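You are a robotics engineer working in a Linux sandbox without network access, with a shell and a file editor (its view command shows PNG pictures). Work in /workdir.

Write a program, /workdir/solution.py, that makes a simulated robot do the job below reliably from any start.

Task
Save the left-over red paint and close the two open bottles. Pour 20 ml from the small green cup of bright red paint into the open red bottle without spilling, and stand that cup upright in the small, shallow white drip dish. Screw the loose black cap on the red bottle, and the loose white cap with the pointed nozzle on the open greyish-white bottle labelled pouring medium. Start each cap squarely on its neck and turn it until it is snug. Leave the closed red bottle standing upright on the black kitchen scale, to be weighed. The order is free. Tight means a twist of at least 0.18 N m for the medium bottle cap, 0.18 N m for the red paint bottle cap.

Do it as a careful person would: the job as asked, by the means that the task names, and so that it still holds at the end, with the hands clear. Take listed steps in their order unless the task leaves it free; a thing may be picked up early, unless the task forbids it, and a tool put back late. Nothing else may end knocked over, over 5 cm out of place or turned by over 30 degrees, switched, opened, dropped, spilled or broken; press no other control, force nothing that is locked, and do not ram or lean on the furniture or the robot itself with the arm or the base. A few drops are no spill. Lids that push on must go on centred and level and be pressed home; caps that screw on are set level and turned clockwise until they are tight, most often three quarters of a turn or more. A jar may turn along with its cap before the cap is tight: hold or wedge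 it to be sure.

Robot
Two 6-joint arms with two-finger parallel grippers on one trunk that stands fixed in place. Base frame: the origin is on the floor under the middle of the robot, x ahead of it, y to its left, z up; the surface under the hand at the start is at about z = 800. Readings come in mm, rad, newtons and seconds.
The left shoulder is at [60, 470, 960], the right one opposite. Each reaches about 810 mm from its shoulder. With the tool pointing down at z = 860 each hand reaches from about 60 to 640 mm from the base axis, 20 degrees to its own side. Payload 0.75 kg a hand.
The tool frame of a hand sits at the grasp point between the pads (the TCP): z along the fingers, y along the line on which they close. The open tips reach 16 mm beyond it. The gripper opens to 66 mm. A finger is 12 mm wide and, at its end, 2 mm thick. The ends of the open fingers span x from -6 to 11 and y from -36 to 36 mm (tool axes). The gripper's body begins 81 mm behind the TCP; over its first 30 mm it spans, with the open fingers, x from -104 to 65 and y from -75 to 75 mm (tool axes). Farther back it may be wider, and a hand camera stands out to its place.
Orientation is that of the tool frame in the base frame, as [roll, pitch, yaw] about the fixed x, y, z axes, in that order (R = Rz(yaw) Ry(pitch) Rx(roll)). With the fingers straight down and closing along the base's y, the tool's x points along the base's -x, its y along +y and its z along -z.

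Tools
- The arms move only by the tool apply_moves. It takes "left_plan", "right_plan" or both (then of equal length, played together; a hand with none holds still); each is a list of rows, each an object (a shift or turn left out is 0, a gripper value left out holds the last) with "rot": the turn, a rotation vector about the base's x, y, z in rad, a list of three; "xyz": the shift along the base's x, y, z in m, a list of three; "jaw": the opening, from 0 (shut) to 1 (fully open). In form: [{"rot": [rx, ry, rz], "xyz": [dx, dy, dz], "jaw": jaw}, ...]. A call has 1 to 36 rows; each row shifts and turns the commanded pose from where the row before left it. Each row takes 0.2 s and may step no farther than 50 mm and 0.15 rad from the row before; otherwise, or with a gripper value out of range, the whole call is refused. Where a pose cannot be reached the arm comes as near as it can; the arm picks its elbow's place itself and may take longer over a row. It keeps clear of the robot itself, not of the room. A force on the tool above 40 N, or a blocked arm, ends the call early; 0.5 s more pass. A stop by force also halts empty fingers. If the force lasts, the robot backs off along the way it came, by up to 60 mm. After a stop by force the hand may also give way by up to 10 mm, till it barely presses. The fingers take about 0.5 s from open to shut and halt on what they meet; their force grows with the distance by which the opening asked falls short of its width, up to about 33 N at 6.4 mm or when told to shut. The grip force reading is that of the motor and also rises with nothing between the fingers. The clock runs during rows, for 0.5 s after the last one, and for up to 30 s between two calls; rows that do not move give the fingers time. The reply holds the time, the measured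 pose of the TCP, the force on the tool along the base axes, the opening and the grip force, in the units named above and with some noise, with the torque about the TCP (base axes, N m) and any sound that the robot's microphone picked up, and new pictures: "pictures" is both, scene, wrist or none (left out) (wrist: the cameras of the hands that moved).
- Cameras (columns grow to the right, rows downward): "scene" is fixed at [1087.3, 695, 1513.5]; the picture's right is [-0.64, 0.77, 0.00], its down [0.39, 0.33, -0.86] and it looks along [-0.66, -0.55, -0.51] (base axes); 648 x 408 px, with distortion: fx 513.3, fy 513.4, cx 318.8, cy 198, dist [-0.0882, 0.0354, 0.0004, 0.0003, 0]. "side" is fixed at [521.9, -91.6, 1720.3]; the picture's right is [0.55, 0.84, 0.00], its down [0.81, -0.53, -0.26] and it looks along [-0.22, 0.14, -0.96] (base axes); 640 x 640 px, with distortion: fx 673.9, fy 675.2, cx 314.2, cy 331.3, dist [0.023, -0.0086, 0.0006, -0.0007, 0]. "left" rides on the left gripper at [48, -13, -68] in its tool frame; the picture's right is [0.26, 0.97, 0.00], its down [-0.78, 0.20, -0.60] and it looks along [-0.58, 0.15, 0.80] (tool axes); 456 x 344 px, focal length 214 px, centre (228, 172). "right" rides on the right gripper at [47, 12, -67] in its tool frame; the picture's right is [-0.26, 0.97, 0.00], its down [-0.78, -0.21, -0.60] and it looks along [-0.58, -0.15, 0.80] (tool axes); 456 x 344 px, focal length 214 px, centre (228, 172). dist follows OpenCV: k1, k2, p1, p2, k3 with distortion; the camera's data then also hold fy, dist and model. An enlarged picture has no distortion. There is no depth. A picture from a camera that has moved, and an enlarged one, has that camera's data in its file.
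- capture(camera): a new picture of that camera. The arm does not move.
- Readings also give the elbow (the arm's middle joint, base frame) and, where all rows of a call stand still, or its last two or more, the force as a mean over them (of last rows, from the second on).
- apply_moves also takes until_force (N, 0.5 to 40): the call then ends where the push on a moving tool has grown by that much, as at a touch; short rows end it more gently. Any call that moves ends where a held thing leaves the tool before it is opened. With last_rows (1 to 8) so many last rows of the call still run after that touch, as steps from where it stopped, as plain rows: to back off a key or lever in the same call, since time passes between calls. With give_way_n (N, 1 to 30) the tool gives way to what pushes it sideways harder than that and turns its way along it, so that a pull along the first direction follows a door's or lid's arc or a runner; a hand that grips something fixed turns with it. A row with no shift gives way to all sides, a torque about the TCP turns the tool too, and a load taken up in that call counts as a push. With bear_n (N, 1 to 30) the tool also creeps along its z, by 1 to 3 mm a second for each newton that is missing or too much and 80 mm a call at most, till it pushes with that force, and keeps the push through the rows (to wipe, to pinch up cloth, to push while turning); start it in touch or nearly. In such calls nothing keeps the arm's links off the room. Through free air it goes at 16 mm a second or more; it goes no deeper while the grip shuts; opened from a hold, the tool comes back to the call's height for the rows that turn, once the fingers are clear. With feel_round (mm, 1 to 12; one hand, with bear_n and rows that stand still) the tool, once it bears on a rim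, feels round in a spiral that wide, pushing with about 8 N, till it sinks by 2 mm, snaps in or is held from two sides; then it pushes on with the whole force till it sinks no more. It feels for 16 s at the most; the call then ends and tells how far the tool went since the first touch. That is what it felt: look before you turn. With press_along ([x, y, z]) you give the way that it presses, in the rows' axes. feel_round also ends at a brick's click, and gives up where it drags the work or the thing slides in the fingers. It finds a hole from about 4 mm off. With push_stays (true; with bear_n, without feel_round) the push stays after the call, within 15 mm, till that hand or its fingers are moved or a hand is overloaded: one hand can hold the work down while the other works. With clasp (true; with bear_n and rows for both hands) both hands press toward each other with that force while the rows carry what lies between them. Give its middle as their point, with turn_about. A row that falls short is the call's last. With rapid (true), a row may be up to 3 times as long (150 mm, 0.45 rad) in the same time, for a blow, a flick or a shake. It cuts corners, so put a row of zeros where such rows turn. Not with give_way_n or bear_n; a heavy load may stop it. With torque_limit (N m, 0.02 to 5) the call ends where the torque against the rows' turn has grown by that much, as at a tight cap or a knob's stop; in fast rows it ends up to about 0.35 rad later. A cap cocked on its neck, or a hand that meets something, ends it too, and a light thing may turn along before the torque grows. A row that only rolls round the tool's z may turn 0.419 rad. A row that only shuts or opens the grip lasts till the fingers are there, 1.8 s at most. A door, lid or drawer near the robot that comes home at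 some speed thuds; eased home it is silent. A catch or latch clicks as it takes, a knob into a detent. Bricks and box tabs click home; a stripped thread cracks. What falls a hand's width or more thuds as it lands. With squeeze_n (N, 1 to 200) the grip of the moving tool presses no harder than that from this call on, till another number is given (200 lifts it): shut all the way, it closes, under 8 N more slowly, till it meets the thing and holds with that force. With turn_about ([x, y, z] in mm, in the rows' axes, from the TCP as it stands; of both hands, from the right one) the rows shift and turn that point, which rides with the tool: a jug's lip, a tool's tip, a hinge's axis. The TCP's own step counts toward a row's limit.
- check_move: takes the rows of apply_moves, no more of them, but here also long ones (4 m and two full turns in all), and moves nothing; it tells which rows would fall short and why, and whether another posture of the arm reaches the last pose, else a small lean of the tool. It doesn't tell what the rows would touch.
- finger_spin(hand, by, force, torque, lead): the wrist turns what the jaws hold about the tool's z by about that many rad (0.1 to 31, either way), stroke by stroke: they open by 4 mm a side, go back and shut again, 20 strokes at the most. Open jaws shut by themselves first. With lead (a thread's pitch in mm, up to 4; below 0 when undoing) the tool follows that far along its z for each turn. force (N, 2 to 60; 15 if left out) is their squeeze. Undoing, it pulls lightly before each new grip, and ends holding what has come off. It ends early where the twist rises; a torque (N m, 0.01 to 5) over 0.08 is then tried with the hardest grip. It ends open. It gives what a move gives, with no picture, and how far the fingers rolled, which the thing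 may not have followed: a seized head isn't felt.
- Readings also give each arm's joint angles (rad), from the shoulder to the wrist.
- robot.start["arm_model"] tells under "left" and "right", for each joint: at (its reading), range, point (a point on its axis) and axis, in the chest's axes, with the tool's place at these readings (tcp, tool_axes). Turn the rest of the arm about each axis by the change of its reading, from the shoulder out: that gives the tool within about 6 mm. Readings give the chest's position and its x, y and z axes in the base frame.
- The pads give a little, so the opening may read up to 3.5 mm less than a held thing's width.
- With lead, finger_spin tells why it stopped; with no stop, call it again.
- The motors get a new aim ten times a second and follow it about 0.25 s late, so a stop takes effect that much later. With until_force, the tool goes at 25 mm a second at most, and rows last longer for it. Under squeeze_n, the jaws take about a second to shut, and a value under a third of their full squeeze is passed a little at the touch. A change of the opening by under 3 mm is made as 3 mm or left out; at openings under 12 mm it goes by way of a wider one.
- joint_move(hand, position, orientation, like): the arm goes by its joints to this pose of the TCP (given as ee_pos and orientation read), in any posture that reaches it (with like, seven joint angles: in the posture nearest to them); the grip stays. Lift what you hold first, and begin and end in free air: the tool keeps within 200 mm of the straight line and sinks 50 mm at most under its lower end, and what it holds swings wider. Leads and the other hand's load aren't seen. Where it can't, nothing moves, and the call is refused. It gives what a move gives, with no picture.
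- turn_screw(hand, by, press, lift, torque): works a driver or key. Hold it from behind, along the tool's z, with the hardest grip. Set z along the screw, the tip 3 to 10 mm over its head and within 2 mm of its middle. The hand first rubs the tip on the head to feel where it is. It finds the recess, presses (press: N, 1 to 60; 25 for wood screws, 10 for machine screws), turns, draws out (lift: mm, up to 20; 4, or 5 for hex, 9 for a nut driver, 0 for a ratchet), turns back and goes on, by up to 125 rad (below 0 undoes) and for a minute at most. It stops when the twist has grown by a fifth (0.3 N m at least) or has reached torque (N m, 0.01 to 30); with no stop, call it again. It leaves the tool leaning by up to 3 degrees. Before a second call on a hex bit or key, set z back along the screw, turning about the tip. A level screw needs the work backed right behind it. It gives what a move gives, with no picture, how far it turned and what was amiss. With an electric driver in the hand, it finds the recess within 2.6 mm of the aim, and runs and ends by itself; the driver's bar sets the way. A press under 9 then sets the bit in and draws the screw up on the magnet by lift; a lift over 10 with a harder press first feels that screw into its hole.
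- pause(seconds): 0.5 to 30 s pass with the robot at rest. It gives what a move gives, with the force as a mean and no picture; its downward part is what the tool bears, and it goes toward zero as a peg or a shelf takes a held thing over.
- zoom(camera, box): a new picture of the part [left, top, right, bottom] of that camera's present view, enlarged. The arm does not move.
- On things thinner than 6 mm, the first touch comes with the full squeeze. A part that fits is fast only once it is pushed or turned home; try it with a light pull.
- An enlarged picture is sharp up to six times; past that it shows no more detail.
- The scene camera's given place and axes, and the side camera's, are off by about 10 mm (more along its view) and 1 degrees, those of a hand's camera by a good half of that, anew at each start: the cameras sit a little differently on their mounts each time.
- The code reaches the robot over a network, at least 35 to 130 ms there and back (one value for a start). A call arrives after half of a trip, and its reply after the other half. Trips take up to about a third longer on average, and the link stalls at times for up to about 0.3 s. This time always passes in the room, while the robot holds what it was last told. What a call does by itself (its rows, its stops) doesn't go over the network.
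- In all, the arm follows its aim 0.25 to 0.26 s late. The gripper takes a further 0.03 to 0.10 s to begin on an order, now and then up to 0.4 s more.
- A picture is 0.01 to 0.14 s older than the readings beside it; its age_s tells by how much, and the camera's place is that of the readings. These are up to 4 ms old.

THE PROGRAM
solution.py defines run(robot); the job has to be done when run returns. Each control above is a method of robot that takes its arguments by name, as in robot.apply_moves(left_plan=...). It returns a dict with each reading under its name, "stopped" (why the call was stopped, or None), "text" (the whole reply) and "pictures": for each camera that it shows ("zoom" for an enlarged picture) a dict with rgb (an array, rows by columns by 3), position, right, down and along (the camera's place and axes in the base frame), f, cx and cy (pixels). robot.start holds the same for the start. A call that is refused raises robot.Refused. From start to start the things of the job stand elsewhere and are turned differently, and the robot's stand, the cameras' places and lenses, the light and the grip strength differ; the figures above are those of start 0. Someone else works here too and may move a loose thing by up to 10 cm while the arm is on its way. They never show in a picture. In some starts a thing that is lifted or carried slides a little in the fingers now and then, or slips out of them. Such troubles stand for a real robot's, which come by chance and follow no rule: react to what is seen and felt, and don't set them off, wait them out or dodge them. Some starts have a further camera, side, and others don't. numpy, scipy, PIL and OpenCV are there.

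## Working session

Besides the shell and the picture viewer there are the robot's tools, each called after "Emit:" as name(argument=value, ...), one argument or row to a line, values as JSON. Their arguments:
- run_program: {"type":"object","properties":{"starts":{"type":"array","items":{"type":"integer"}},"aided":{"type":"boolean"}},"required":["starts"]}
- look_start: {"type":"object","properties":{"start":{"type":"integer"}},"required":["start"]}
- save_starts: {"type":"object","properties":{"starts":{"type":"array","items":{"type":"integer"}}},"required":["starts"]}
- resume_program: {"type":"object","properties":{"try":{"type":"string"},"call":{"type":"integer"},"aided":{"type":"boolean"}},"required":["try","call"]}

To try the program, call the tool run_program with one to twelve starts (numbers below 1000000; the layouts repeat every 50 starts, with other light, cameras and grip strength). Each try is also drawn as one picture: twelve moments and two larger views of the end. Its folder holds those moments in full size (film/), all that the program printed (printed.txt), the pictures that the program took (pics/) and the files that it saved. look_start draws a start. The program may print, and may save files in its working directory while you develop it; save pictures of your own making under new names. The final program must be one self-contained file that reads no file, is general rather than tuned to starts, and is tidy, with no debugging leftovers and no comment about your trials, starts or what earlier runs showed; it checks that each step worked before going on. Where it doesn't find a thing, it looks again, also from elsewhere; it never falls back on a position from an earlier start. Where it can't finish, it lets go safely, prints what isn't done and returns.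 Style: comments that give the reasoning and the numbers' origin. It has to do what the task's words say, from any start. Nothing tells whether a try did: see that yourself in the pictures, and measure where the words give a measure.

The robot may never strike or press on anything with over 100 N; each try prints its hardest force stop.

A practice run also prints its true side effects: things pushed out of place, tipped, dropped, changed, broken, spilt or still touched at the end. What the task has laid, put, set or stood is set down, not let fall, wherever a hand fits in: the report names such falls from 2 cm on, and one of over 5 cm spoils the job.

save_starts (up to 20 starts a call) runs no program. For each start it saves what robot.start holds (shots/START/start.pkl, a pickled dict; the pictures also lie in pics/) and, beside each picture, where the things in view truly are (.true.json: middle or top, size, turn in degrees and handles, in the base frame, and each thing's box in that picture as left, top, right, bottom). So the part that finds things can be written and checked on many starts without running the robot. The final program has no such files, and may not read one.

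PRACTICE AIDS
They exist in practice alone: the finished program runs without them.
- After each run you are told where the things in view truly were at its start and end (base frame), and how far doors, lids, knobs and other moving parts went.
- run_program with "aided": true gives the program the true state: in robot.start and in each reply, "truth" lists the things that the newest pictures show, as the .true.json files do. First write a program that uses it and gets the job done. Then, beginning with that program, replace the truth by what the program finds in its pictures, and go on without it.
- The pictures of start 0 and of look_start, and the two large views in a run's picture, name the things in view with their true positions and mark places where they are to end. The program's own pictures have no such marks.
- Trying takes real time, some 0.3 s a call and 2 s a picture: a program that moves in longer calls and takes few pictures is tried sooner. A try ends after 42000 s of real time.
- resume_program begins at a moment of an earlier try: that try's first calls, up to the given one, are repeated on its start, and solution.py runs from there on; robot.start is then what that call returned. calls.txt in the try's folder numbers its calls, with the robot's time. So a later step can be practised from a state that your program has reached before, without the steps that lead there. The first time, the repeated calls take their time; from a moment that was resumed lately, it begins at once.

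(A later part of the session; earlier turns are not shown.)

```bash
cd /workdir; cat dev/src/80_job.py
```

```text
# ---------------------------------------------------------------- handling things

class Hands:
    """Takes, carries and sets down things, and checks each of these steps."""

    def __init__(self, robot):
        self.link = Link(robot)
        self.arms = {name: Arm(self.link, name) for name in ("left", "right")}
        self.eyes = Eyes(self.link, self.arms)
        self.world = World(self.eyes)
        self.planner = None

    def travel(self, arm, goal):
        for q in Room(self.world, arm).route(goal):
            arm.swing(q)

    def park(self, arm):
        if abs(arm.parking - arm.joints).max() > 0.15:
            self.travel(arm, arm.parking)
            arm.reset(arm.parking)

    def look_closer(self):
        """Pictures from the free hands, high over the table."""
        views = []
        for arm in self.arms.values():
            if not arm.load:
                for q in survey_joints(arm):
                    self.travel(arm, q)
                    views.append(self.eyes.look(arm))
                self.park(arm)
        return views

    def look_around(self):
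        """The first time, this calibrates the cameras and the arms."""
        self.world.find_all(self.eyes.overview() if self.eyes.ready else self.eyes.survey(), self.look_closer)
        self.planner = self.planner or Planner(self.world)

    def make_reachable(self, thing, *plans):
        """For a thing at which no plan(pose) has a stance: brings it elsewhere, or a bottle out of its way."""
        for plan in plans:
            stopover = self.planner.stopover(thing, plan)
            if stopover:
                return self.bring(thing, *stopover, direct=True)
        move = self.planner.out_of_the_way(thing)
        if not move:
            raise Trouble(f"no hand can get at the {thing.name} as it stands")
        self.bring(*move, direct=True)

    def grasp(self, thing, plan, squeeze=None):
        """Closes a hand on a thing in the stance that plan(pose) chooses, and returns that arm."""
        for _ in range(5):
            stance = plan(thing.pose)
            for arm in self.planner.free_arms():
                if not stance or arm is not stance.arm:
                    self.park(arm)
            if not stance:
                self.make_reachable(thing, plan)
                continue
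            arm, back = stance.arm, drawn_back(thing, stance.grip)
            arm.jaws(OPEN)
            self.travel(arm, stance.joints)
            arm.settle(thing.pose * back, within=3)
            if self.world.refresh(arm):
                continue
            if not arm.cal.local.any():  # from the side, the hand's picture can't be matched to the table
                self.world.line_up(thing, arm)
            elif self.world.measure(thing, arm):
                continue
            # The fingertips are lined up just before they pass the thing, and again at the grip.
            arm.go(thing.pose * back.shifted(back.axis * 15), 50, within=1, height=2)
            arm.go(thing.pose * stance.grip, 50, within=1, height=1.2)
            arm.load, thing.home = thing, thing.home or thing.pose
            arm.jaws(0, squeeze or thing.squeeze)
            # The pads give up to 3.5 mm, and a paper cup some more.
            width = 2 * np.interp(stance.grip.at(PAD)[2], thing.shape.heights, thing.shape.radii.mean(1))
            if not -8 < arm.gap - width < 4:
                raise Trouble(f"the fingers closed to {arm.gap:.0f} mm on the {width:.0f} mm wide {thing.name}")
            # Closing has drawn the thing, or the soft arm, to the middle between the fingers.
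            thing.carrier, thing.held, thing.width = arm, arm.pose.inverse() * thing.pose, arm.gap
            thing.held.p[1] -= thing.held.at(UP * stance.grip.at(PAD)[2])[1]
            return arm
        raise Trouble(f"the {thing.name} can't be gripped")

    def take(self, thing, plan):
        arm = self.grasp(thing, plan)
        arm.go(arm.pose.shifted(UP * HOVER), 40, within=3)
        self.check_hold(arm)
        self.world.measure_held(thing, arm)  # what has slid down in the fingers would be dragged
        return arm

    @staticmethod
    def check_hold(arm):
        if arm.gap < arm.load.width - 6:
            raise Trouble(f"the {arm.load.name} has slipped out of the fingers")

    def carry(self, arm, goal):
        thing = arm.load
        way = Room(self.world, arm, [thing]).carry(thing, thing.held.inverse(), arm.pose, arm.joints, goal)
        if way is None:
            raise Trouble(f"there is no free way for the {thing.name}")
        for pose in way:
            arm.go(pose, 90, within=4)
            self.check_hold(arm)

    def delivery(self, arm, place, yaws=AROUND):
        thing = arm.load
        return Room(self.world, arm, [thing]).delivery(thing, thing.held.inverse(), arm.pose, arm.joints, place, yaws)

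    def put(self, arm, place, yaws=AROUND, support=None):
        """Stands the carried thing at a place, which is in the support's frame if there is one."""
        def target():
            return support.pose.at(place) if support else place
        thing = arm.load
        for _ in range(6):
            stance = self.delivery(arm, target(), yaws)
            if not stance:
                raise Trouble(f"the {thing.name} can't be set down there as it is held")
            self.carry(arm, stance.pose.shifted(UP * HOVER))
            if self.world.refresh(arm) or self.world.measure_held(thing, arm):
                continue
            if support and support.round:
                self.world.measure(support, arm)
            goal, grip = Pose(target(), stance.pose.R), thing.held.inverse()
            # Lined up closely above the dish's rim; inside it only roughly, as a jerk could lift the cup out.
            for height, within in ((13, 1), (5, 2.5)):
                arm.go(goal.shifted(UP * height) * grip, 25, within=within, height=2 * within, point=thing.held.p)
            for _ in range(3):
                arm.line(goal.shifted(-UP * 1.5) * grip, 15)
                if thing.pose.p[2] < goal.p[2] + 1:
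                    break
            self.check_hold(arm)
            # What has met something on its way down stays high, or has turned between the fingers.
            self.world.measure_held(thing, arm)
            if thing.upright and thing.pose.p[2] < goal.p[2] + 4:
                return self.release(arm)
            arm.line(arm.pose.shifted(UP * HOVER), 30)
        raise Trouble(f"the {thing.name} doesn't come to stand where it should")

    def release(self, arm):
        """Opens the hand on a standing thing, draws it back and parks it."""
        thing = arm.load
        if thing.carrier is arm:
            thing.rest, thing.carrier = self.world.stood(thing), None
        arm.jaws(OPEN)
        arm.load = None
        back = thing.pose * drawn_back(thing, thing.pose.inverse() * arm.pose)
        # At the end of its reach the arm has to draw in as well.
        ways = [back.shifted(-inward * heading(bearing(back.p - arm.kin.shoulder))) for inward in (0, 8, 20)]
        arm.line(next((way for way in ways if arm.straight(arm.pose, way, 60, arm.joints)), back), 60)
        self.park(arm)

    def bring(self, thing, place, yaws=AROUND, support=None, direct=False):
        """Moves a thing to a place, by way of another unless direct, and sees that it stands there."""
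        def target():
            return support.pose.at(place) if support else place

        def plan(pose):
            stance = self.planner.transfer(thing, pose, target(), yaws)
            if direct and not stance:
                raise Trouble(f"no hand can move the {thing.name}")
            return stance
        if thing.carrier and not self.delivery(thing.carrier, target(), yaws):
            self.set_aside(thing.carrier)
        self.put(thing.carrier or self.take(thing, plan), place, yaws, support)
        self.check_standing(thing)

    def check_standing(self, thing):
        """Where the fixed cameras don't show a thing standing as it was left, a hand looks from above."""
        try:
            self.world.measure(thing)
        except Trouble:
            stance = cheapest(cheapest(Room(self.world, arm, [thing]).grips(thing, thing.pose, TILTS[:5]))
                              for arm in self.planner.free_arms())
            if not stance:
                raise
            self.travel(stance.arm, stance.joints)
            self.eyes.look(stance.arm)
            self.world.measure(thing, stance.arm)
            self.park(stance.arm)

    def set_aside(self, arm):
        for place in self.planner.spots(arm.load)[::2]:
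            if self.delivery(arm, place):
                return self.put(arm, place)
        raise Trouble(f"there is no room to set the {arm.load.name} down")

    def let_go(self):
        """Leaves both hands empty and parked, whatever they were doing; the higher hand goes first.
        What is in the air is set down, not dropped."""
        for arm in sorted(self.arms.values(), key=lambda arm: -arm.pose.p[2]):
            thing = arm.load
            if (thing and thing.carrier is arm and arm.gap > thing.width - 6
                    and thing.pose.p[2] > self.world.on_surface(thing.pose.p, thing)[2] + 4):
                self.set_aside(arm)
            elif thing:
                self.release(arm)
            self.park(arm)


# ---------------------------------------------------------------- the job

ML = 20
DENSITY = 1.33  # g/ml, from weighing known volumes of this paint on the scale
TIGHT = 0.3  # N m: the 0.18 asked, and a margin for the running friction that the stop counts in
# A cap drops this far (mm) over its neck to the thread, and goes down by so much more till it is tight.
DROP, THREAD = 9.4, 4.0


class Job(Hands):
    def __init__(self, robot):
        super().__init__(robot)
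        self.scale, self.cup, self.dish, self.red, self.medium = map(
            self.world.things.get, ("scale", "cup", "dish", "red bottle", "medium bottle"))
        self.caps = {self.red: self.world.things["black cap"], self.medium: self.world.things["white cap"]}
        self.tare = None  # the scale's reading before any paint was poured
        self.tilted = 22  # how far the cup has been emptied (degrees); filled to 1 cm below its rim it runs at 24

    def steps(self):
        return [("find the things", self.look_around),
                ("pour 20 ml into the red bottle", self.pour),
                ("stand the cup in the dish", self.cup_to_dish),
                ("close the red bottle", partial(self.close, self.red)),
                ("stand the red bottle on the scale", self.red_to_scale),
                ("close the medium bottle", partial(self.close, self.medium)),
                ("put the medium bottle back", self.medium_home),
                ("see that all is still in place", self.last_look)]

    def red_to_scale(self):
        if norm(self.red.pose.p - self.scale.pose.at(PAN)) > 30:
            self.bring(self.red, PAN, support=self.scale)

    def cup_to_dish(self):
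        if not self.world.cup_in_dish():
            self.bring(self.cup, UP * DISH_FLOOR, support=self.dish)
        if not self.world.cup_in_dish():
            raise Trouble("the cup doesn't stand squarely in the dish")

    def medium_home(self):
        """It was only moved to be worked on, so it goes back where it stood, facing as it did."""
        home = self.medium.home
        off = self.medium.pose.minus(home)
        if norm(off[:3]) > 30 or norm(off[3:]) > 0.35:
            places = home.p + np.array(list(product((0, -15, 15), (0, -15, 15), [0])))
            for place in self.planner.free(self.medium, places, home.p, 8)[:1]:
                self.bring(self.medium, place, bearing(home.R[:, 0]) + np.array([0, -0.12, 0.12]))

    def last_look(self):
        self.look_around()
        self.cup_to_dish()
        self.red_to_scale()

    # -------- pouring

    def weigh(self, cameras):
        """The scale's reading or None, from the first of the cameras that shows it; that one moves to the front."""
        for name in list(cameras):
            view = self.eyes.close_up(name, self.scale.pose.at(DISPLAY), 45)
            grams = view and read_display(view, self.scale.pose)
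            if grams is not None:
                cameras.sort(key=lambda camera: camera != name)
                return grams
        return None

    def tip(self, arm, pouring, start, end, rate):
        """Tilts the cup from start to end (degrees) at a rate (degrees a second)."""
        tilts = start + (end - start) * arm.eased(abs(end - start) / (0.2 * rate))
        path = arm.kin.trace([pouring.cup(degrees) * self.cup.held.inverse() for degrees in tilts], arm.joints)
        if path is None:
            raise Trouble("the arm can't tilt the cup so far")
        arm.follow(path, rest=0)

    def pour(self):
        """The bottle stands on the scale, so that the scale tells how much has gone in."""
        def poured():
            for _ in range(3):
                grams = self.weigh(cameras)
                if grams is not None:
                    self.tare = grams if self.tare is None else self.tare
                    return (grams - self.tare) / DENSITY
            raise Trouble("no camera can read the scale")
        self.red_to_scale()
        arm = self.take(self.cup, self.planner.pour_grip)
        for _ in range(4):
            room = Room(self.world, arm, [self.cup])
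            best = self.planner.pouring(room, self.cup.held.inverse(), arm.pose, arm.joints)
            if not best:
                raise Trouble("the cup can't be brought to the bottle as it is held")
            _, pouring, path = best
            self.carry(arm, pouring.ready())
            if not self.world.refresh(arm):
                break
        if norm(self.red.pose.p - self.scale.pose.at(PAN)) > 50:
            raise Trouble("the red bottle no longer stands on the scale's pan")
        watcher = self.planner.free_arms()[0]
        cameras = [watcher.name, *self.eyes.fixed]
        watcher.jaws(OPEN)
        for lookout in self.planner.lookouts(watcher, arm, path):
            self.travel(watcher, lookout)
            self.eyes.look(watcher)
            if self.weigh(cameras[:1]) is not None:
                break
        for doses in count():
            ml = poured()  # this reading is sure, since the cup is too far off to touch the bottle
            if ml > ML - 2:
                print(f"{ml:.1f} ml poured")
                return self.park(watcher)
            if doses == 3:
                raise Trouble(f"only {ml:.0f} ml have arrived in the bottle")
            self.world.measure(self.red, arm, watcher)
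            self.world.measure_held(self.cup, arm, watcher)
            arm.go(pouring.cup(0) * self.cup.held.inverse(), 30, within=2)
            self.dose(arm, pouring, poured, ml)
            arm.line(pouring.ready() * self.cup.held.inverse(), 30)

    def dose(self, arm, pouring, poured, first):
        """Tilts in steps till paint runs; what has run out at that tilt then tells the tilt for the
        rest. No step is under 6 degrees, because the thick paint stalls at the lip after smaller ones."""
        tilt, ml = 0, first
        self.tilted -= 4  # the cup may sit a little differently than the last time
        try:
            while ml < ML - 2:
                if self.tilted >= Pouring.TILT[-1]:
                    raise Trouble(f"the cup is empty after {ml:.0f} ml")
                self.tilted = max(self.tilted + 6, pouring.tilt_for(self.tilted, ML - ml) if ml > first + 1.5 else 0)
                self.tip(arm, pouring, tilt, self.tilted, 8)
                tilt = self.tilted
                arm.settle(pouring.cup(tilt) * self.cup.held.inverse(), 2, self.cup.held.at(Pouring.LIP), tries=2)
                self.check_hold(arm)
                readings = [ml]
                while ml < ML and (len(readings) < 4 or readings[-1] > readings[-3] + 0.5):
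                    if len(readings) > 1:
                        self.link.call("pause", seconds=0.7)
                    readings.append(poured())
                    # What still runs while the cup is tilted back weighs in at 0.4 of the last gain, up to 1 ml.
                    ml = max(readings[-2], readings[-1] + min(1, 0.4 * (readings[-1] - readings[-2])))
        finally:
            # Tilted back a little, the cup stays over the mouth till the last drops have fallen.
            self.tip(arm, pouring, tilt, max(tilt - 15, 0), 20)
            self.link.call("pause", seconds=3)
            self.tip(arm, pouring, max(tilt - 15, 0), 0, 12)

    # -------- closing

    def close(self, bottle):
        """One hand holds the bottle on the table, since it would turn along, and the other screws."""
        cap = self.caps[bottle]
        for _ in range(4):
            works = self.planner.work_places(bottle, cap)
            _, place, holder, turner, fetch = works[0]
            if cap.joined or fetch(cap.pose):
                break
            self.make_reachable(cap, *[work.fetch for work in works])
        if place is not None:
            self.bring(bottle, place)
        self.grasp(bottle, partial(self.planner.side_hold, holder, bottle), 28)
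        holder.line(holder.pose.shifted(-UP * 3), 15)  # the soft arm would let the bottle float
        if cap.joined:
            self.over_cap(bottle, cap, turner)
        else:
            self.take(cap, partial(self.planner.cap_grip, turner, cap, [], []))
            self.start_cap(bottle, cap, turner)
        self.tighten(bottle, cap, turner)
        self.release(turner)
        self.release(holder)
        self.check_standing(bottle)

    def start_cap(self, bottle, cap, turner):
        """Sets the cap squarely on the neck and gives it half a turn; from then on it is part of the bottle."""
        def sunk():
            return (bottle.pose.at(UP * bottle.shape.height) - cap.pose.p)[2]
        for _ in range(3):
            # The hand stops short, where its camera still sees the mouth beyond the cap.
            top = self.planner.on_neck(turner, cap, bottle.pose.at(UP * bottle.shape.height))
            self.carry(turner, top.shifted(UP * 25 - top.R[:, 0] * 25) * cap.held)
            self.eyes.look(turner)
            self.world.measure_held(cap, turner)
            if cap.held.axis @ -UP < np.cos(0.08) or norm(cap.held.p[:2]) > 4:
                raise Trouble(f"the {cap.name} sits askew in the fingers")
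            self.world.measure(bottle, turner)
            top = top.shifted(bottle.pose.at(UP * bottle.shape.height) - (top * cap.held).p)
            for height in (12, 4):
                turner.go(top.shifted(UP * height), 25, within=0.9, height=2.5, point=cap.held.p, tries=3)
            turner.line(top.shifted(-UP * 3), 10)
            self.check_hold(turner)
            turner.jaws(0)
            turner.bear(6)
            if sunk() < DROP - 4:  # with under a millimetre of play, it can catch on the rim
                turner.bear(6, feel_round=4)
            if sunk() > DROP - 4:
                # A cap that is on straight runs freely for well over half a turn; a cocked one jams.
                start = turner.rolled
                if not self.screw(turner, 2.5):
                    bottle.put_on(cap, bottle.shape.height - DROP - THREAD)
                    turner.load = bottle
                    return
                turner.bear(2, start - turner.rolled - 0.1)
            turner.relax()
            turner.line(top.shifted(UP * 20), 20)
        raise Trouble(f"the {cap.name} won't go on squarely")

    def over_cap(self, bottle, cap, turner):
        """Brings the open hand round a cap that is already on its neck."""
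        top = self.planner.on_neck(turner, cap, bottle.pose.at(UP * (bottle.shape.height - cap.shape.height + 2)))
        above = turner.kin.inverse(top.shifted(UP * (cap.shape.height + 10)))
        if above is None:
            raise Trouble(f"the {cap.name} is out of reach")
        turner.jaws(OPEN)
        self.travel(turner, above)
        turner.load = bottle
        turner.go(top, 40, height=1.5)

    @staticmethod
    def screw(turner, angle):
        """Turns a cap clockwise under a light push, which follows the thread down; says whether its
        twist reached TIGHT."""
        stopped = turner.bear(5, angle, torque_limit=TIGHT)
        if stopped and "torque grew" not in stopped:
            raise Trouble(f"the {turner.name} arm was {stopped}")
        return bool(stopped)

    def tighten(self, bottle, cap, turner):
        """Turns stroke by stroke. A cap that binds in the fingers can feign a stop, so each stop is tried
        with a fresh grip and a slow stroke; as that begins without twist, it also feels all of it."""
        stopped = False
        for _ in range(7):
            turner.jaws(0)
            if abs(turner.gap - 2 * cap.shape.radius) > 4:
                raise Trouble(f"the fingers don't hold the {cap.name}")
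            start, trial = turner.rolled, stopped
            stopped = self.screw(turner, 1.8 if trial else min(3.5, STROKE - start))
            tight = trial and stopped and turner.rolled < start + 0.3  # the wrist and the pads give less than that
            turner.relax()
            if tight:
                return
            turner.jaws(2 * cap.shape.radius + 14)
            turner.play([turner.command - turner.roll(STROKE + turner.rolled)])
            # The fingertips must stay above the cap's edge, or they would grip the bottle's shoulder.
            foot = bottle.pose.at(UP * (bottle.shape.height - cap.shape.height + 1))
            turner.settle(self.planner.on_neck(turner, cap, foot), within=2.5)
        raise Trouble(f"the {cap.name} turns and turns without getting tight")


def run(robot):
    """Whatever goes wrong in a step, the robot sets down what it holds, looks at everything anew and
    takes the step up from how things stand then; after eight such tries in a row it gives up."""
    job = Job(robot)
    steps, failures = job.steps(), 0
    while steps and failures < 8:
        name, step = steps[0]
        try:
            if failures:
                job.let_go()
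                job.look_around()
            step()
            steps, failures = steps[1:], 0
        except Exception as trouble:
            print(f"Trying to {name}: {trouble}")
            failures += 1
    if steps:
        try:
            job.let_go()
        except Exception as trouble:
            print(f"Keeping hold rather than dropping anything: {trouble}")
        print("Not done: " + "; ".join(name for name, _ in steps))
```

```bash
cd /workdir; cat dev/src/00_head.py dev/src/10_geom.py dev/src/20_table.py
```

```text
"""Pours 20 ml of red paint back into its bottle, stands the cup in the drip dish, screws the caps on
both bottles and leaves the red one on the scale.

The arms are soft and their readings are degrees off, while a cap has under a millimetre of play on its
neck. So the paint marks on the table serve as a map that gives every camera its true pose, and both
arms are calibrated against that. Things are found by fitting their outlines to the pictures, and are
measured again before each grip and in the fingers. The red bottle stands on the scale while the paint
is poured, and the display tells the amount. For each cap one hand holds the bottle and the other turns.

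Lengths are in mm, angles in rad and forces in N, in the base frame unless stated otherwise.
"""
from collections import namedtuple
from contextlib import suppress
from functools import partial
from itertools import count, product

import cv2
import numpy as np
from scipy.ndimage import maximum_filter, maximum_filter1d
from scipy.optimize import least_squares
from scipy.spatial.transform import Rotation

TABLE_Z = 800.0
OPEN = 66.0  # the fingers' widest opening (mm)
UP = np.array([0.0, 0.0, 1.0])


class Trouble(Exception):
    """A step did not work; the text says how that showed."""


class Balked(Trouble):
    """The robot has ended a move that it goes on with when asked again. That happens where the wrist is
    straight, as a tool pose then leaves the forearm's roll open, and where the elbow nearly is."""


# ---------------------------------------------------------------- geometry

def turn(rotvec):
    return cv2.Rodrigues(np.asarray(rotvec, float))[0]


def rotvec(matrix):
    return Rotation.from_matrix(matrix).as_rotvec()


def rot_y(a):
    c, s = np.cos(a), np.sin(a)
    return np.array([[c, 0, s], [0, 1, 0], [-s, 0, c]])


def rot_z(a):
    c, s = np.cos(a), np.sin(a)
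    return np.array([[c, -s, 0], [s, c, 0], [0, 0, 1]])


def norm(v):
    return np.linalg.norm(v, axis=-1)


def unit(v):
    return v / norm(v)[..., None]


def wrap(a):
    return (a + np.pi) % (2 * np.pi) - np.pi


def bearing(v):
    return np.arctan2(v[1], v[0])


def heading(a):
    return np.array([np.cos(a), np.sin(a), 0.0])


def jacobian(f, x, step=1e-5):
    """f(x) and its derivatives, which lie along the last axis."""
    y = f(x)
    return y, np.stack([(f(x + d) - y) / step for d in np.eye(len(x)) * step], -1)


class Pose:
    """A place p (mm) and axes R (as columns)."""

    def __init__(self, p, R=np.eye(3)):
        self.p, self.R = np.array(p, float), np.array(R, float)

    def __mul__(self, other):
        return Pose(self.at(other.p), self.R @ other.R)

    def at(self, local):
        return np.asarray(local, float) @ self.R.T + self.p

    def inverse(self):
        return Pose(-self.R.T @ self.p, self.R.T)

    def shifted(self, d):
        return Pose(self.p + d, self.R)

    def plus(self, x):
        """Shifted by x[:3] and turned about its own place by x[3:]."""
        return Pose(self.p + x[:3], turn(x[3:]) @ self.R)

    def minus(self, other):
        return np.r_[self.p - other.p, rotvec(self.R @ other.R.T)]

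    def turned_about(self, point, rotation):
        return Pose(point + rotation @ (self.p - point), rotation @ self.R)

    @property
    def axis(self):
        return self.R[:, 2]


class View:
    """A picture, freed of distortion, and the pose of its camera."""

    def __init__(self, picture):
        u, _, vt = np.linalg.svd(np.transpose([picture[k] for k in ("right", "down", "along")]))
        self.pose = Pose(picture["position"], u @ vt)
        # The given centre counts from the picture's corner, arrays from the first pixel's middle.
        self.f, self.centre = picture["f"], np.array([picture["cx"], picture["cy"]]) - 0.5
        self.K = np.array([[self.f, 0, self.centre[0]], [0, self.f, self.centre[1]], [0, 0, 1]])
        self.rgb = np.ascontiguousarray(picture["rgb"])
        if picture.get("dist") is not None:
            lens = self.K.copy()
            lens[1, 1] = picture.get("fy", self.f)
            self.rgb = cv2.undistort(self.rgb, lens, np.array(picture["dist"], float), None, self.K)
        self.size = np.array(self.rgb.shape[1::-1])

    def pixels(self, points):
        d = (np.asarray(points, float) - self.pose.p) @ self.pose.R
        return d[..., :2] / np.maximum(d[..., 2:], 1e-3) * self.f + self.centre

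    def rays(self, pixels):
        flat = (np.asarray(pixels, float) - self.centre) / self.f
        return np.concatenate([flat, np.ones_like(flat[..., :1])], -1) @ self.pose.R.T

    def inside(self, pixels, margin=2):
        return ((pixels >= margin) & (pixels <= self.size - 1 - margin)).all(-1)

    def level_to_pixels(self, corner, step):
        """Homography from a level grid (columns along y, rows along x) to the picture."""
        return self.K @ self.pose.R.T @ np.transpose([[0, step, 0], [step, 0, 0], corner - self.pose.p])


def sample(image, pixels):
    """Bilinear values of an image at an array of pixels of any shape."""
    flat = pixels.reshape(-1, 2).astype(np.float32)
    rows = np.resize(flat, (len(flat) // 1024 + 1, 1024, 2))
    values = cv2.remap(image, rows, None, cv2.INTER_LINEAR, borderMode=cv2.BORDER_REPLICATE)
    return values.reshape((-1,) + image.shape[2:])[:len(flat)].reshape(pixels.shape[:-1] + image.shape[2:])


# ---------------------------------------------------------------- the table top as a map

# How far a camera's pose may be off (mm, rad), and the stages of the search for it: the map's step,
# half the width of a patch, and how far that is shifted (mm).
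ROUGH = (12, 0.05), [(2, 24, 56), (2, 24, 14)]
WIDE = (12, 0.05), [(2, 24, 56), (2, 24, 14), (1, 18, 4)]
NARROW = (2, 0.01), [(2, 24, 10), (1, 18, 4)]
# The normal matrix of a located pose; and, for a change of the map's own camera, how that pose
# follows it and what misfit is left (a matrix for that change with a 1 appended).
Fit = namedtuple("Fit", "normal lean warp")


class TableMap:
    """The paint marks on the table, seen from above. Any picture that shows some of them can be
    matched to it, which gives that camera's true pose to about half a millimetre."""

    CORNER = np.array([150.0, -620.0, TABLE_Z])  # the map covers all that the hands can reach
    SIZE = np.array([720, 1240])

    def __init__(self, views):
        self.source = views[0].pose
        self.layers = {step: (np.zeros((*self.SIZE // step, 3), np.float32),
                              np.zeros(self.SIZE // step, np.float32)) for step in (1, 2)}
        for view in views:
            self.add(view)

    def add(self, view):
        """Fills what the map still lacks from a picture whose pose is right."""
        for step, (marks, known) in self.layers.items():
            new, valid = self.flatten(view, step)
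            gap = valid > known
            marks[gap], known[gap] = new[gap], 1

    def flatten(self, view, step):
        """The picture laid on the table, as local contrast in brightness and two hues; logarithms
        make that the same for any exposure, colour cast and soft shadow."""
        rgb = view.rgb.astype(np.float32)
        grey = rgb.mean(2)
        rays = view.rays(np.stack(np.meshgrid(*map(np.arange, view.size)), -1))
        steep = -rays[..., 2] / norm(rays)
        grain = (view.pose.p[2] - TABLE_Z) / view.f / np.maximum(steep, 0.01) ** 2  # mm a pixel
        # The table is pale: dark or strongly coloured pixels are the robot and the things on it.
        good = (grey > 0.45 * np.percentile(grey, 85)) & (rgb.min(2) > 0.5 * rgb.max(2))
        good = cv2.erode((good & (steep > 0.35) & (grain < 5)).astype(np.uint8), np.ones((5, 5)), borderValue=0)
        warp = view.level_to_pixels(self.CORNER, step)
        size, flags = tuple(self.SIZE[::-1] // step), cv2.INTER_LINEAR | cv2.WARP_INVERSE_MAP
        valid = cv2.warpPerspective(good * 255, warp, size, flags=flags) > 250
        valid &= np.add.outer(warp[2, 1] * np.arange(size[1]), warp[2, 0] * np.arange(size[0])) + warp[2, 2] > 0
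        marks = np.zeros((*valid.shape, 3), np.float32)
        if valid.any():
            rgb = cv2.GaussianBlur(rgb, None, max(0.3, 0.5 * step / np.median(grain[good > 0])))
            x, y, w, h = cv2.boundingRect(valid.astype(np.uint8))
            part = np.s_[y:y + h, x:x + w]
            log = np.log(cv2.warpPerspective(rgb, warp, size, flags=flags)[part] + 8)
            ok = valid[part].astype(np.float32)
            tones = np.stack([0.7 * log.mean(2), log[..., 0] - log[..., 1], log[..., 2] - log[..., 1]], -1)

            def blurred(mm):
                weight = np.maximum(cv2.GaussianBlur(ok, None, mm / step), 1e-3)
                return cv2.GaussianBlur(tones * ok[..., None], None, mm / step) / weight[..., None]

            # The marks are 2 to 10 mm wide and differ by some 3 % from what lies around them.
            marks[part] = np.tanh((blurred(1 + step / 2) - blurred(4 + 2 * step)) / 0.03) * ok[..., None]
        return marks, valid.astype(np.float32)

    def match(self, view, step, half, reach):
        """Patches of the picture, where they lie in the map, and how sharply each is fixed."""
        marks, valid = self.flatten(view, step)
        chart, known = self.layers[step]
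        h, r = half // step, reach // step
        usable = (cv2.blur(valid, (2 * h + 1,) * 2) > 0.6) & (cv2.blur(known, (2 * h + 1,) * 2) > 0.3)
        seen, found, sharpness = [], [], []
        for i, j in np.argwhere(usable[h + r:-h - r:h, h + r:-h - r:h]) * h + h + r:
            score = cv2.matchTemplate(chart[i - h - r:i + h + r + 1, j - h - r:j + h + r + 1],
                                      marks[i - h:i + h + 1, j - h:j + h + 1], cv2.TM_CCORR_NORMED)
            a, b = np.unravel_index(score.argmax(), score.shape)
            if score[a, b] < 0.3 or min(a, b) == 0 or max(a, b) == 2 * r:
                continue
            w = score[a - 1:a + 2, b - 1:b + 2].astype(float)
            mixed = (w[0, 2] + w[2, 0] - w[0, 0] - w[2, 2]) / 4
            curve = np.array([[2 * w[1, 1] - w[0, 1] - w[2, 1], mixed], [mixed, 2 * w[1, 1] - w[1, 0] - w[1, 2]]])
            values, vectors = np.linalg.eigh(curve)
            if values[0] <= 0:
                continue
            fraction = np.linalg.solve(curve, np.array([w[2, 1] - w[0, 1], w[1, 2] - w[1, 0]]) / 2)
            seen.append(self.CORNER + step * np.array([i, j, 0]))
            found.append(seen[-1] + step * np.r_[np.clip(fraction, -1, 1) + [a - r, b - r], 0])
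            # A patch on a straight line is fixed across the line only; the peak's shape tells.
            sharpness.append((vectors * np.sqrt(60 * values / (1.02 - w[1, 1]))).T / step)
        return np.array(seen), np.array(found), np.array(sharpness)

    @staticmethod
    def slide(pose, points):
        """How points of the table move there, as a function of a change of their camera's pose."""
        rays = (points - pose.p) @ pose.R

        def moved(x):
            camera = pose.plus(x)
            turned = rays @ camera.R.T
            return (camera.p + turned * (TABLE_Z - camera.p[2]) / turned[:, 2:] - points)[:, :2]
        return jacobian(moved, np.zeros(6))[1]

    def locate(self, view, search):
        """Corrects view.pose by one of the searches above. Returns a Fit, or None if it doesn't match."""
        doubt, stages = search
        guess, prior = view.pose, np.diag(1 / np.repeat(doubt, 3))
        for step, half, reach in stages:
            seen, found, sharpness = self.match(view, step, half, reach)
            if len(seen) < 15:
                view.pose = guess
                return None
            J, miss, off = self.slide(view.pose, seen), (found - seen)[:, :2], view.pose.minus(guess)
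            x = self.consensus(J, miss, prior, off) if step == 2 else np.zeros(6)
            for _ in range(10):
                left = miss - J @ x
                if step == 1:
                    left = np.einsum("nij,nj->ni", sharpness, left)
                weight = sharpness / (1 + (norm(left) / 2) ** 2)[:, None, None]
                A = (weight @ J).reshape(-1, 6)
                b = np.einsum("nij,nj->ni", weight, miss).ravel()
                x = np.linalg.solve(A.T @ A + prior ** 2, A.T @ b - prior ** 2 @ off)
            view.pose = view.pose.plus(x)
        if (norm(left) < 2 * step).sum() < max(25, 0.3 * len(seen)):
            view.pose = guess
            return None
        B = (weight @ self.slide(self.source, found)).reshape(-1, 6)
        lean = np.linalg.lstsq(A, B, rcond=None)[0]
        # Neighbouring patches overlap, so a fit is about three times less sure than it seems.
        return Fit(A.T @ A / 9, lean, np.linalg.qr(np.c_[B - A @ lean, b - A @ x], mode="r") / 3)

    @staticmethod
    def consensus(J, miss, prior, off):
        """The change of pose that most matches agree on, tried from triples of them."""
        def solved(k):
            A = J[k].reshape(-1, 6)
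            return np.linalg.solve(A.T @ A + prior ** 2, A.T @ miss[k].ravel() - prior ** 2 @ off)

        def votes(x):
            return np.exp(-norm(miss - J @ x) ** 2 / 18).sum() - 0.2 * norm(prior @ (off + x)) ** 2
        return max(map(solved, np.random.default_rng(0).integers(len(J), size=(300, 3))), key=votes)
```

```bash
cd /workdir; cat dev/src/30_arm.py
```

```text
# ---------------------------------------------------------------- the arms

# With the elbow bent less than this (rad), the joints' friction alone reads as 30 to 40 N along the
# arm, which is at the robot's limit for a force stop.
STRETCHED = 0.95


def insisting(move):
    """Lets a move that balks begin anew from where it has got to, three times at most."""
    def insist(*arguments, **options):
        for _ in range(3):
            with suppress(Balked):
                return move(*arguments, **options)
        return move(*arguments, **options)
    return insist


def tool_axes(azimuth, tilt=0.0, roll=0.0):
    """Fingers down, then tilted toward the azimuth; at roll 0 the camera trails behind and below."""
    return rot_z(azimuth) @ rot_y(np.pi - tilt) @ rot_z(roll)


class Kinematics:
    """Waist, shoulder, elbow, forearm roll, wrist pitch and wrist roll, with the lengths and
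    ranges that the robot reports (its third joint is a dummy)."""

    def __init__(self, start, name):
        model = start["arm_model"][name]
        points = np.array(model["point"]) + start["chest position"]
        self.side = 1 if name == "left" else -1
        self.shoulder = points[1]
        upper = points[3] - points[1]
        self.upper, self.fore = norm(upper), norm(points[5] - points[3])
        self.hand = norm(np.add(model["tcp"], start["chest position"]) - points[5])
        outward = heading(-self.side * model["at"][0])
        self.crook = np.arctan2(upper @ outward, upper[2]) - model["at"][1]  # the upper arm is L-shaped
        self.low, self.high = np.delete(model["range"], 2, axis=0).T
        self.barred = []  # joint angles to which the robot would not go

    def links(self, q):
        """The elbow, the wrist and the tool's pose."""
        waist = rot_z(-self.side * q[0])
        elbow = self.shoulder + waist @ rot_y(q[1] + self.crook)[:, 2] * self.upper
        fore = waist @ rot_y(q[1] + q[2])
        wrist = elbow + fore[:, 2] * self.fore
        R = fore @ rot_z(-self.side * q[3]) @ rot_y(q[4]) @ rot_z(-self.side * q[5])
        return elbow, wrist, Pose(wrist + R[:, 2] * self.hand, R)

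    def forward(self, q):
        return self.links(q)[2]

    def jacobian(self, q):
        here = self.forward(q)
        return jacobian(lambda x: self.forward(x).minus(here), q)[1]

    def inverse(self, pose, like=None, slack=0.0):
        """Joint angles for the pose, elbow up and nearest to like, or None. The joints keep 0.1 rad of
        their ranges for their offsets. Plans also ask for slack: so many mm of the reach to spare."""
        w = pose.p - pose.axis * self.hand - self.shoulder
        if not 150 < norm(w) < self.upper + self.fore - 1 - slack:
            return None
        bend = np.arccos((w @ w - self.upper ** 2 - self.fore ** 2) / (2 * self.upper * self.fore))
        lean = np.arctan2(norm(w[:2]), w[2]) - np.arctan2(self.fore * np.sin(bend),
                                                          self.upper + self.fore * np.cos(bend))
        M = (rot_z(bearing(w)) @ rot_y(lean + bend)).T @ pose.R
        like = np.zeros(6) if like is None else like
        options = [np.array([-self.side * bearing(w), lean - self.crook, bend + self.crook,
                             -self.side * np.arctan2(k * M[1, 2], k * M[0, 2]),
                             k * np.arccos(np.clip(M[2, 2], -1, 1)),
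                             -self.side * np.arctan2(k * M[2, 1], -k * M[2, 0])]) for k in (1, -1)]
        q = min(options, key=lambda q: abs(q[3] - like[3]))
        if abs(q[4]) < 0.3:
            q = self.calmed(pose, q, like[3], 0.04 if slack else 0.1)
        if q is None or slack and any(abs(q - barred)[:5].max() < 0.1 for barred in self.barred):
            return None
        return q if (q > self.low + 0.1).all() and (q < self.high - 0.1).all() else None

    def trace(self, poses, like=None, slack=0.0):
        """Joint angles for poses in a row, or None if one is out of reach or a joint would jump."""
        path = []
        for pose in poses:
            q = self.inverse(pose, like, slack)
            if q is None or like is not None and abs(q - like).max() > 1:
                return None
            path.append(q)
            like = q
        return path

    def calmed(self, pose, q, roll, lean):
        """With the wrist nearly straight, the least lean to the side would spin the forearm. This
        keeps its roll, at the price of a lean of the tool (rad, at most)."""
        change = q[3] - roll
        q = np.r_[q[:3], roll, q[4] * np.cos(change), wrap(q[5] + change)]
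        weight, keep = 1 / np.repeat([0.05, 0.01], 3), np.diag([0, 0, 0, 1 / 0.05 ** 2, 0, 0])
        for _ in range(3):
            J = self.jacobian(q) * weight[:, None]
            q = q + np.linalg.solve(J.T @ J + keep, J.T @ (pose.minus(self.forward(q)) * weight) - keep @ (q - roll))
        miss = pose.minus(self.forward(q))
        return q if norm(miss[:3]) < 0.3 and norm(miss[3:]) < lean else None


class Posture:
    """The room that an arm takes up at given joint angles and opening."""

    # The hand behind its fingers, as boxes (low and high corner, tool frame) measured on pictures of
    # it: the fingers' rail, the camera, the motor with the block on its stalk, and the wrist.
    BOXES = np.array([[(-21, -76, -99), (21, 76, -73)], [(15, -28, -96), (66, 28, -69)],
                      [(-116, -26, -139), (20, 26, -96)], [(-30, -30, -230), (30, 30, -133)]], float)
    SKIN = np.concatenate([np.stack(np.meshgrid(*[np.linspace(a, b, int((b - a) / 25) + 2) for a, b in zip(*box)]),
                                    -1).reshape(-1, 3) for box in BOXES])

    def __init__(self, kinematics, q, gap):
        self.shoulder, self.gap = kinematics.shoulder, gap
        self.elbow, self.wrist, self.tool = kinematics.links(q)

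    def distances(self, points):
        """How far points are from the fingers, and how far from the rest of the arm."""
        def box(outside):
            return norm(np.maximum(outside, 0)) + np.minimum(outside.max(-1), 0)

        def rod(a, b, radius):
            along = np.clip((points - a) @ (b - a) / ((b - a) @ (b - a)), 0, 1)
            return norm(points - a - along[..., None] * (b - a)) - radius
        local = (points - self.tool.p) @ self.tool.R
        x, y, z = np.moveaxis(local, -1, 0)
        back = np.clip(16 - z, 0, 68)  # the fingers grow wider and thicker from their tips backward
        fingers = box(np.stack([np.maximum(-3 - 0.36 * back - x, x - 8.5 - 0.28 * back),
                                np.maximum(self.gap / 2 - abs(y), abs(y) - self.gap / 2 - 2.5 - 0.4 * back),
                                abs(z + 29) - 45], -1))
        rest = [box(np.maximum(low - local, local - high)) for low, high in self.BOXES]
        return fingers, np.min(rest + [rod(self.wrist, self.elbow, 40), rod(self.elbow, self.shoulder, 60)], 0)

    def hides(self, points, eye):
        """Whether the arm is in the way from points to an eye, which may be the hand's own."""
        far = norm(eye - points) - 30
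        steps = np.r_[0:60:2.5, 60:200:10, 200:far.max(initial=0):25][:, None]
        fingers, rest = self.distances(points + steps[..., None] * unit(eye - points))
        return ((np.minimum(fingers, rest) < np.maximum(1, steps / 80 - 1)) & (steps < far)).any(0)

    def points(self):
        """Points on the hand and the forearm, for the other arm to keep away from."""
        fingers = [(x, side * (self.gap / 2 + 3 + 0.4 * back), 16 - back) for side in (-1, 1)
                   for back in range(0, 80, 15) for x in (-3 - 0.36 * back, 8.5 + 0.28 * back)]
        forearm = np.linspace(self.wrist, self.elbow, 10)[:, None] + 35 * np.r_[np.eye(3), -np.eye(3)]
        return np.r_[self.tool.at(self.SKIN), self.tool.at(fingers), forearm.reshape(-1, 3)]


class Calibration:
    """Where a hand and its camera truly are, given the motors' readings. The unknowns are an offset
    for each joint, a sag with the lever of the weight for four of them, and the camera's seat."""

    # Spreads of the unknowns: the wrist's joints carry most of the stated 2 to 6 degrees, the
    # camera's seat is off by some 7 mm and half a degree.
    SPREAD = np.r_[0.015, 0.015, 0.02, 0.05, 0.04, 0.05, [0.01] * 4, [7.0] * 3, [0.007] * 3]
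    # What such a model leaves unexplained in one picture's pose (mm, rad).
    SLACK = np.repeat([0.5, 0.002], 3)

    def __init__(self, kinematics, mount):
        self.kin, self.mount = kinematics, mount
        self.x = np.zeros(16)
        self.local = np.zeros(6)  # what the model leaves over in the newest picture, as joint angles

    def error(self, q, x=None):
        x = self.x if x is None else x
        upper, fore = np.sin(q[1] + self.kin.crook), np.sin(q[1] + q[2])
        ahead = (rot_y(q[1] + q[2]) @ rot_z(q[3]) @ rot_y(q[4]))[:, 2]
        pitch = fore * np.cos(q[3]) * np.cos(q[4]) + np.cos(q[1] + q[2]) * np.sin(q[4])
        levers = [upper + 0.6 * fore + 0.1 * ahead[0], fore + 0.2 * ahead[0],
                  -fore * np.sin(q[3]) * np.sin(q[4]), pitch]
        return x[:6] + np.r_[0, x[6:10] * levers, 0] + self.local

    def seat(self, x=None):
        return self.mount.plus((self.x if x is None else x)[10:])

    def camera(self, q, x=None):
        return self.kin.forward(q + self.error(q, x)) * self.seat(x)

    def misfit(self, x, sightings, shift):
        """How badly the unknowns x explain located pictures (view, fit), with the map's camera shifted."""
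        rows = [x / self.SPREAD]
        for view, fit in sightings:
            spread = np.linalg.inv(fit.normal + 1e-7 * np.eye(6)) + np.diag(self.SLACK ** 2)
            miss = self.camera(view.joints, x).minus(view.pose) - fit.lean @ shift
            e = np.linalg.solve(np.linalg.cholesky(spread), miss)
            # One bad fit must not bend the whole model.
            rows += [e / (1 + e @ e / 25) ** 0.25, fit.warp @ np.r_[shift, 1]]
        return np.concatenate(rows)

    def anchor(self, view, normal):
        """Makes the model agree with one picture's pose, as far as the normal matrix of its fit says
        that this is known. It serves for the moves near by."""
        true = view.joints + self.error(view.joints)
        miss, J = jacobian(lambda q: (self.kin.forward(q) * self.seat()).minus(view.pose), true)
        self.local -= np.linalg.solve(J.T @ normal @ J + np.eye(6) / 0.004 ** 2, J.T @ normal @ miss)


class Arm:
    """Moves one hand to true poses, through the calibration and against the joints' friction."""

    # How far (rad) each joint's command ends up ahead of the joint, after a move down and after a move
    # up its range; measured by stepping the joints to and fro. See also lifting_lag.
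    LAGS = np.array([[-3, 0, 0, -1, -5, -4], [2, -2, 0, 1, 4, 3]]) / 1000

    def __init__(self, link, name):
        start = link.robot.start
        self.link, self.name = link, name
        self.kin = Kinematics(start, name)
        self.cal = Calibration(self.kin, self.read_pose().inverse() * View(start["pictures"][name]).pose)
        self.command = self.read_joints()  # the joint angles of the commanded pose
        self.lags = self.LAGS.copy()
        self.load = None  # the thing in the fingers
        # In front of its shoulder, above everything and out of the fixed cameras' way.
        self.parking = self.kin.inverse(Pose(self.kin.shoulder + [240, 0, 170], tool_axes(0)))

    def reading(self, what):
        return self.link.readings[f"{self.name}_{what}"]

    def read_pose(self):
        return Pose(self.reading("ee_pos"), Rotation.from_euler("xyz", self.reading("orientation")).as_matrix())

    def read_joints(self, pose=None):
        """The joint readings come in steps of 1.5 mrad; the tool's pose is finer and refines them."""
        q = np.delete(self.reading("joint angles"), 2)
        weight = 1 / np.repeat([0.1, 0.0004], 3)
        J = self.kin.jacobian(q) * weight[:, None]
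        miss = (pose or self.read_pose()).minus(self.kin.forward(q)) * weight
        return q + np.linalg.solve(J.T @ J + np.eye(6) / 0.002 ** 2, J.T @ miss)

    @property
    def joints(self):
        q = self.read_joints()
        return q + self.cal.error(q)

    @property
    def pose(self):
        return self.kin.forward(self.joints)

    @property
    def gap(self):
        return self.reading("finger_gap")

    def roll(self, angle):
        """The change of joint angles that rolls the tool clockwise, as seen from behind it."""
        return np.r_[np.zeros(5), -self.kin.side * angle]

    @property
    def rolled(self):
        """How far clockwise the wrist is from the middle of its range."""
        return self.joints @ self.roll(1)

    @property
    def posture(self):
        return Posture(self.kin, self.joints, self.gap)

    def send(self, rows, **options):
        for k in range(0, len(rows), 36):
            stopped = self.link.call("apply_moves", **{f"{self.name}_plan": rows[k:k + 36]}, **options)["stopped"]
            if stopped:
                self.command = self.read_joints()  # a stop leaves the command where the arm is
                doubtful = "force" in stopped and self.command[2] < STRETCHED
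                raise (Balked if doubtful else Trouble)(f"the {self.name} arm was {stopped}")
        # Friction leaves a joint 0.06 rad behind at most. More means that the robot has not gone on, as
        # when it keeps the arm clear of itself, and has let the command stay there.
        aim, q = self.command, self.read_joints()
        if abs(aim - q).max() > 0.09:
            self.command = q
            if abs(q[4]) < 0.1:
                raise Balked(f"the {self.name} arm balked with its wrist straight")
            self.kin.barred.append(aim + self.cal.error(aim))
            raise Trouble(f"the {self.name} arm fell short of its aim")

    def reset(self, q):
        """Goes to joint angles by an absolute pose. Rows are only steps, so from here on the
        commanded pose is known."""
        pose = self.kin.forward(q)
        self.link.call("joint_move", hand=self.name, position=list(pose.p), like=list(np.insert(q, 2, 0)),
                       orientation=list(Rotation.from_matrix(pose.R).as_euler("xyz")))
        self.command = q

    def bear(self, newtons, angle=0.0, **options):
        """Pushes down with a force while the tool rolls clockwise by an angle; returns why the robot
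        ended that early, or None. The robot shifts its command for this, so that is only known
        roughly until the next reset or relax."""
        rows = 36 if angle else 12
        plan = [{"rot": list(self.read_pose().axis * angle / rows)}] * rows
        reply = self.link.call("apply_moves", **{f"{self.name}_plan": plan}, bear_n=newtons,
                               press_along=list(-UP), **options)
        q = self.read_joints()
        self.command = q + self.lags.mean(0) + self.lifting_lag(q) / 2
        return reply["stopped"]

    def relax(self):
        """Takes off whatever push a bearing has left, without moving the tool."""
        self.reset(self.command)

    def play(self, commands, rest=1):
        """Commands joint angles, one set a row, or several rows where the step is too long for one."""
        rows = []
        for command in commands:
            for parts in count(1):
                poses = [self.kin.forward(q) for q in np.linspace(self.command, command, parts + 1)]
                steps = np.array([b.minus(a) for a, b in zip(poses, poses[1:])])
                if norm(steps[:, :3]).max() < 49 and norm(steps[:, 3:]).max() < 0.148 and (
                        abs(command - self.command).max() < parts):
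                    break
            rows += [{"xyz": list(step[:3] / 1000), "rot": list(step[3:])} for step in steps]
            self.command = command
        self.send(rows + [{"xyz": [0, 0, 0]}] * rest)

    def lifting_lag(self, q):
        """Where the shoulder or the elbow lifts the arm, it trails in proportion to the weight's lever."""
        elbow, wrist, _ = self.kin.links(q)
        levers = norm((wrist - [self.kin.shoulder, elbow])[:, :2])
        return np.r_[0, levers * [-9.4e-5, -5e-5], 0, 0, 0]

    def follow(self, path, rest=1):
        """Goes through true joint angles. Each joint's command is put ahead by the lag that it last
        had in that direction. The lags are bounded, and with them the push on what is in the way."""
        anchor = q = self.read_joints()
        way, lead, commands = np.full(6, -1), self.command - q, []
        for goal in path:
            goal = goal - self.cal.error(goal - self.cal.error(q))
            moving = abs(goal - anchor) > 0.0012
            way, anchor = np.where(moving, goal > anchor, way), np.where(moving, goal, anchor)
            lead = np.where(moving, self.lags[way, range(6)] + (way == 0) * self.lifting_lag(goal), lead)
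            commands.append(goal + lead)
        self.play(commands, rest)
        q = self.read_joints()
        lags = np.clip(self.command - q - (way == 0) * self.lifting_lag(q), -0.025, 0.025)
        self.lags[way[way >= 0], way >= 0] = lags[way >= 0]

    @staticmethod
    def eased(steps):
        """Fractions of a way that start and end gently and at no time exceed 1 / steps a row."""
        ramp = np.arange(1, 4) / 4
        speeds = np.r_[ramp, np.ones(max(0, int(np.ceil(steps)) - 3)), ramp[::-1]] if steps > 1 else np.ones(1)
        return np.cumsum(speeds) / speeds.sum()

    def between(self, start, goal, t):
        """The pose at the share t of a straight way. The tool turns with the arm's plane, which
        spares the wrist; what is upright at both ends stays upright."""
        def plane(p):
            return rot_z(bearing(p - self.kin.shoulder))
        first, p = plane(start.p).T @ start.R, start.p + t * (goal.p - start.p)
        return Pose(p, plane(p) @ turn(t * rotvec(plane(goal.p).T @ goal.R @ first.T)) @ first)

    def straight(self, start, goal, speed, like):
        """Joint angles along a straight line at speed (mm/s), or None if it leaves the arm's reach."""
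        way = goal.minus(start)
        steps = self.eased(max(norm(way[:3]), 250 * norm(way[3:])) / (0.2 * speed))
        return self.kin.trace([self.between(start, goal, t) for t in steps], like)

    @insisting
    def line(self, goal, speed=120):
        path = self.straight(self.pose, goal, speed, self.joints)
        if path is None:
            raise Trouble(f"the {self.name} arm can't reach {goal.p.round()}")
        self.follow(path)

    @insisting
    def swing(self, goal):
        """Goes to joint angles along a straight line in joint space, at 40 mm or 0.14 rad a row at most."""
        q = self.joints
        poses = [self.kin.forward(q + t * (goal - q)) for t in np.linspace(0, 1, 9)]
        steps = np.array([b.minus(a) for a, b in zip(poses, poses[1:])])
        length = 8 * max(norm(steps[:, :3]).max(), 290 * norm(steps[:, 3:]).max())
        self.follow([q + t * (goal - q) for t in self.eased(length / 40)])

    @insisting
    def settle(self, goal, within=0.7, point=(0, 0, 0), height=None, tries=6):
        """Takes out what friction has left, for a point given in the tool's frame: to within so many
        mm, or those of height up and down. The shoulder and elbow move in jerks of a millimetre or
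        two, so the last bit is left to the light joints at the cost of a few tenths of a degree."""
        allowed, offset = np.array([within, within, height or within]), Pose(point)
        weight = np.r_[within / allowed / 0.3, [1 / 0.005] * 3]
        for _ in range(tries):
            q = self.joints
            here = self.kin.forward(q) * offset
            miss = (goal * offset).minus(here)
            if norm(miss[:3] / allowed) < 1 and norm(miss[3:]) < 0.017 * max(1, within):
                break
            J = jacobian(lambda x: (self.kin.forward(x) * offset).minus(here), q)[1] * weight[:, None]
            best = None
            for held, jerk in (([1, 2], 0), ([1], 3), ([], 8)):
                damping = np.full(6, 1 / 0.05)
                damping[held] = 1e6
                dq = np.linalg.solve(J.T @ J + np.diag(damping ** 2), J.T @ (miss * weight))
                cost = norm(J @ dq - miss * weight) ** 2 + jerk
                if best is None or cost < best[0]:
                    best = cost, dq
            self.follow([q + best[1]], rest=2)

    def go(self, goal, speed=120, **tolerance):
        self.line(goal, speed)
        self.settle(goal, **tolerance)
        if norm(self.pose.p - goal.p) > 10:
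            raise Trouble(f"something holds the {self.name} hand back")

    def jaws(self, gap, squeeze=200):
        """Opens to gap (mm) or, at 0, shuts with a force of squeeze (N)."""
        self.send([{"jaw": float(gap) / OPEN}] + [{"xyz": [0, 0, 0]}] * 3, squeeze_n=squeeze)
```

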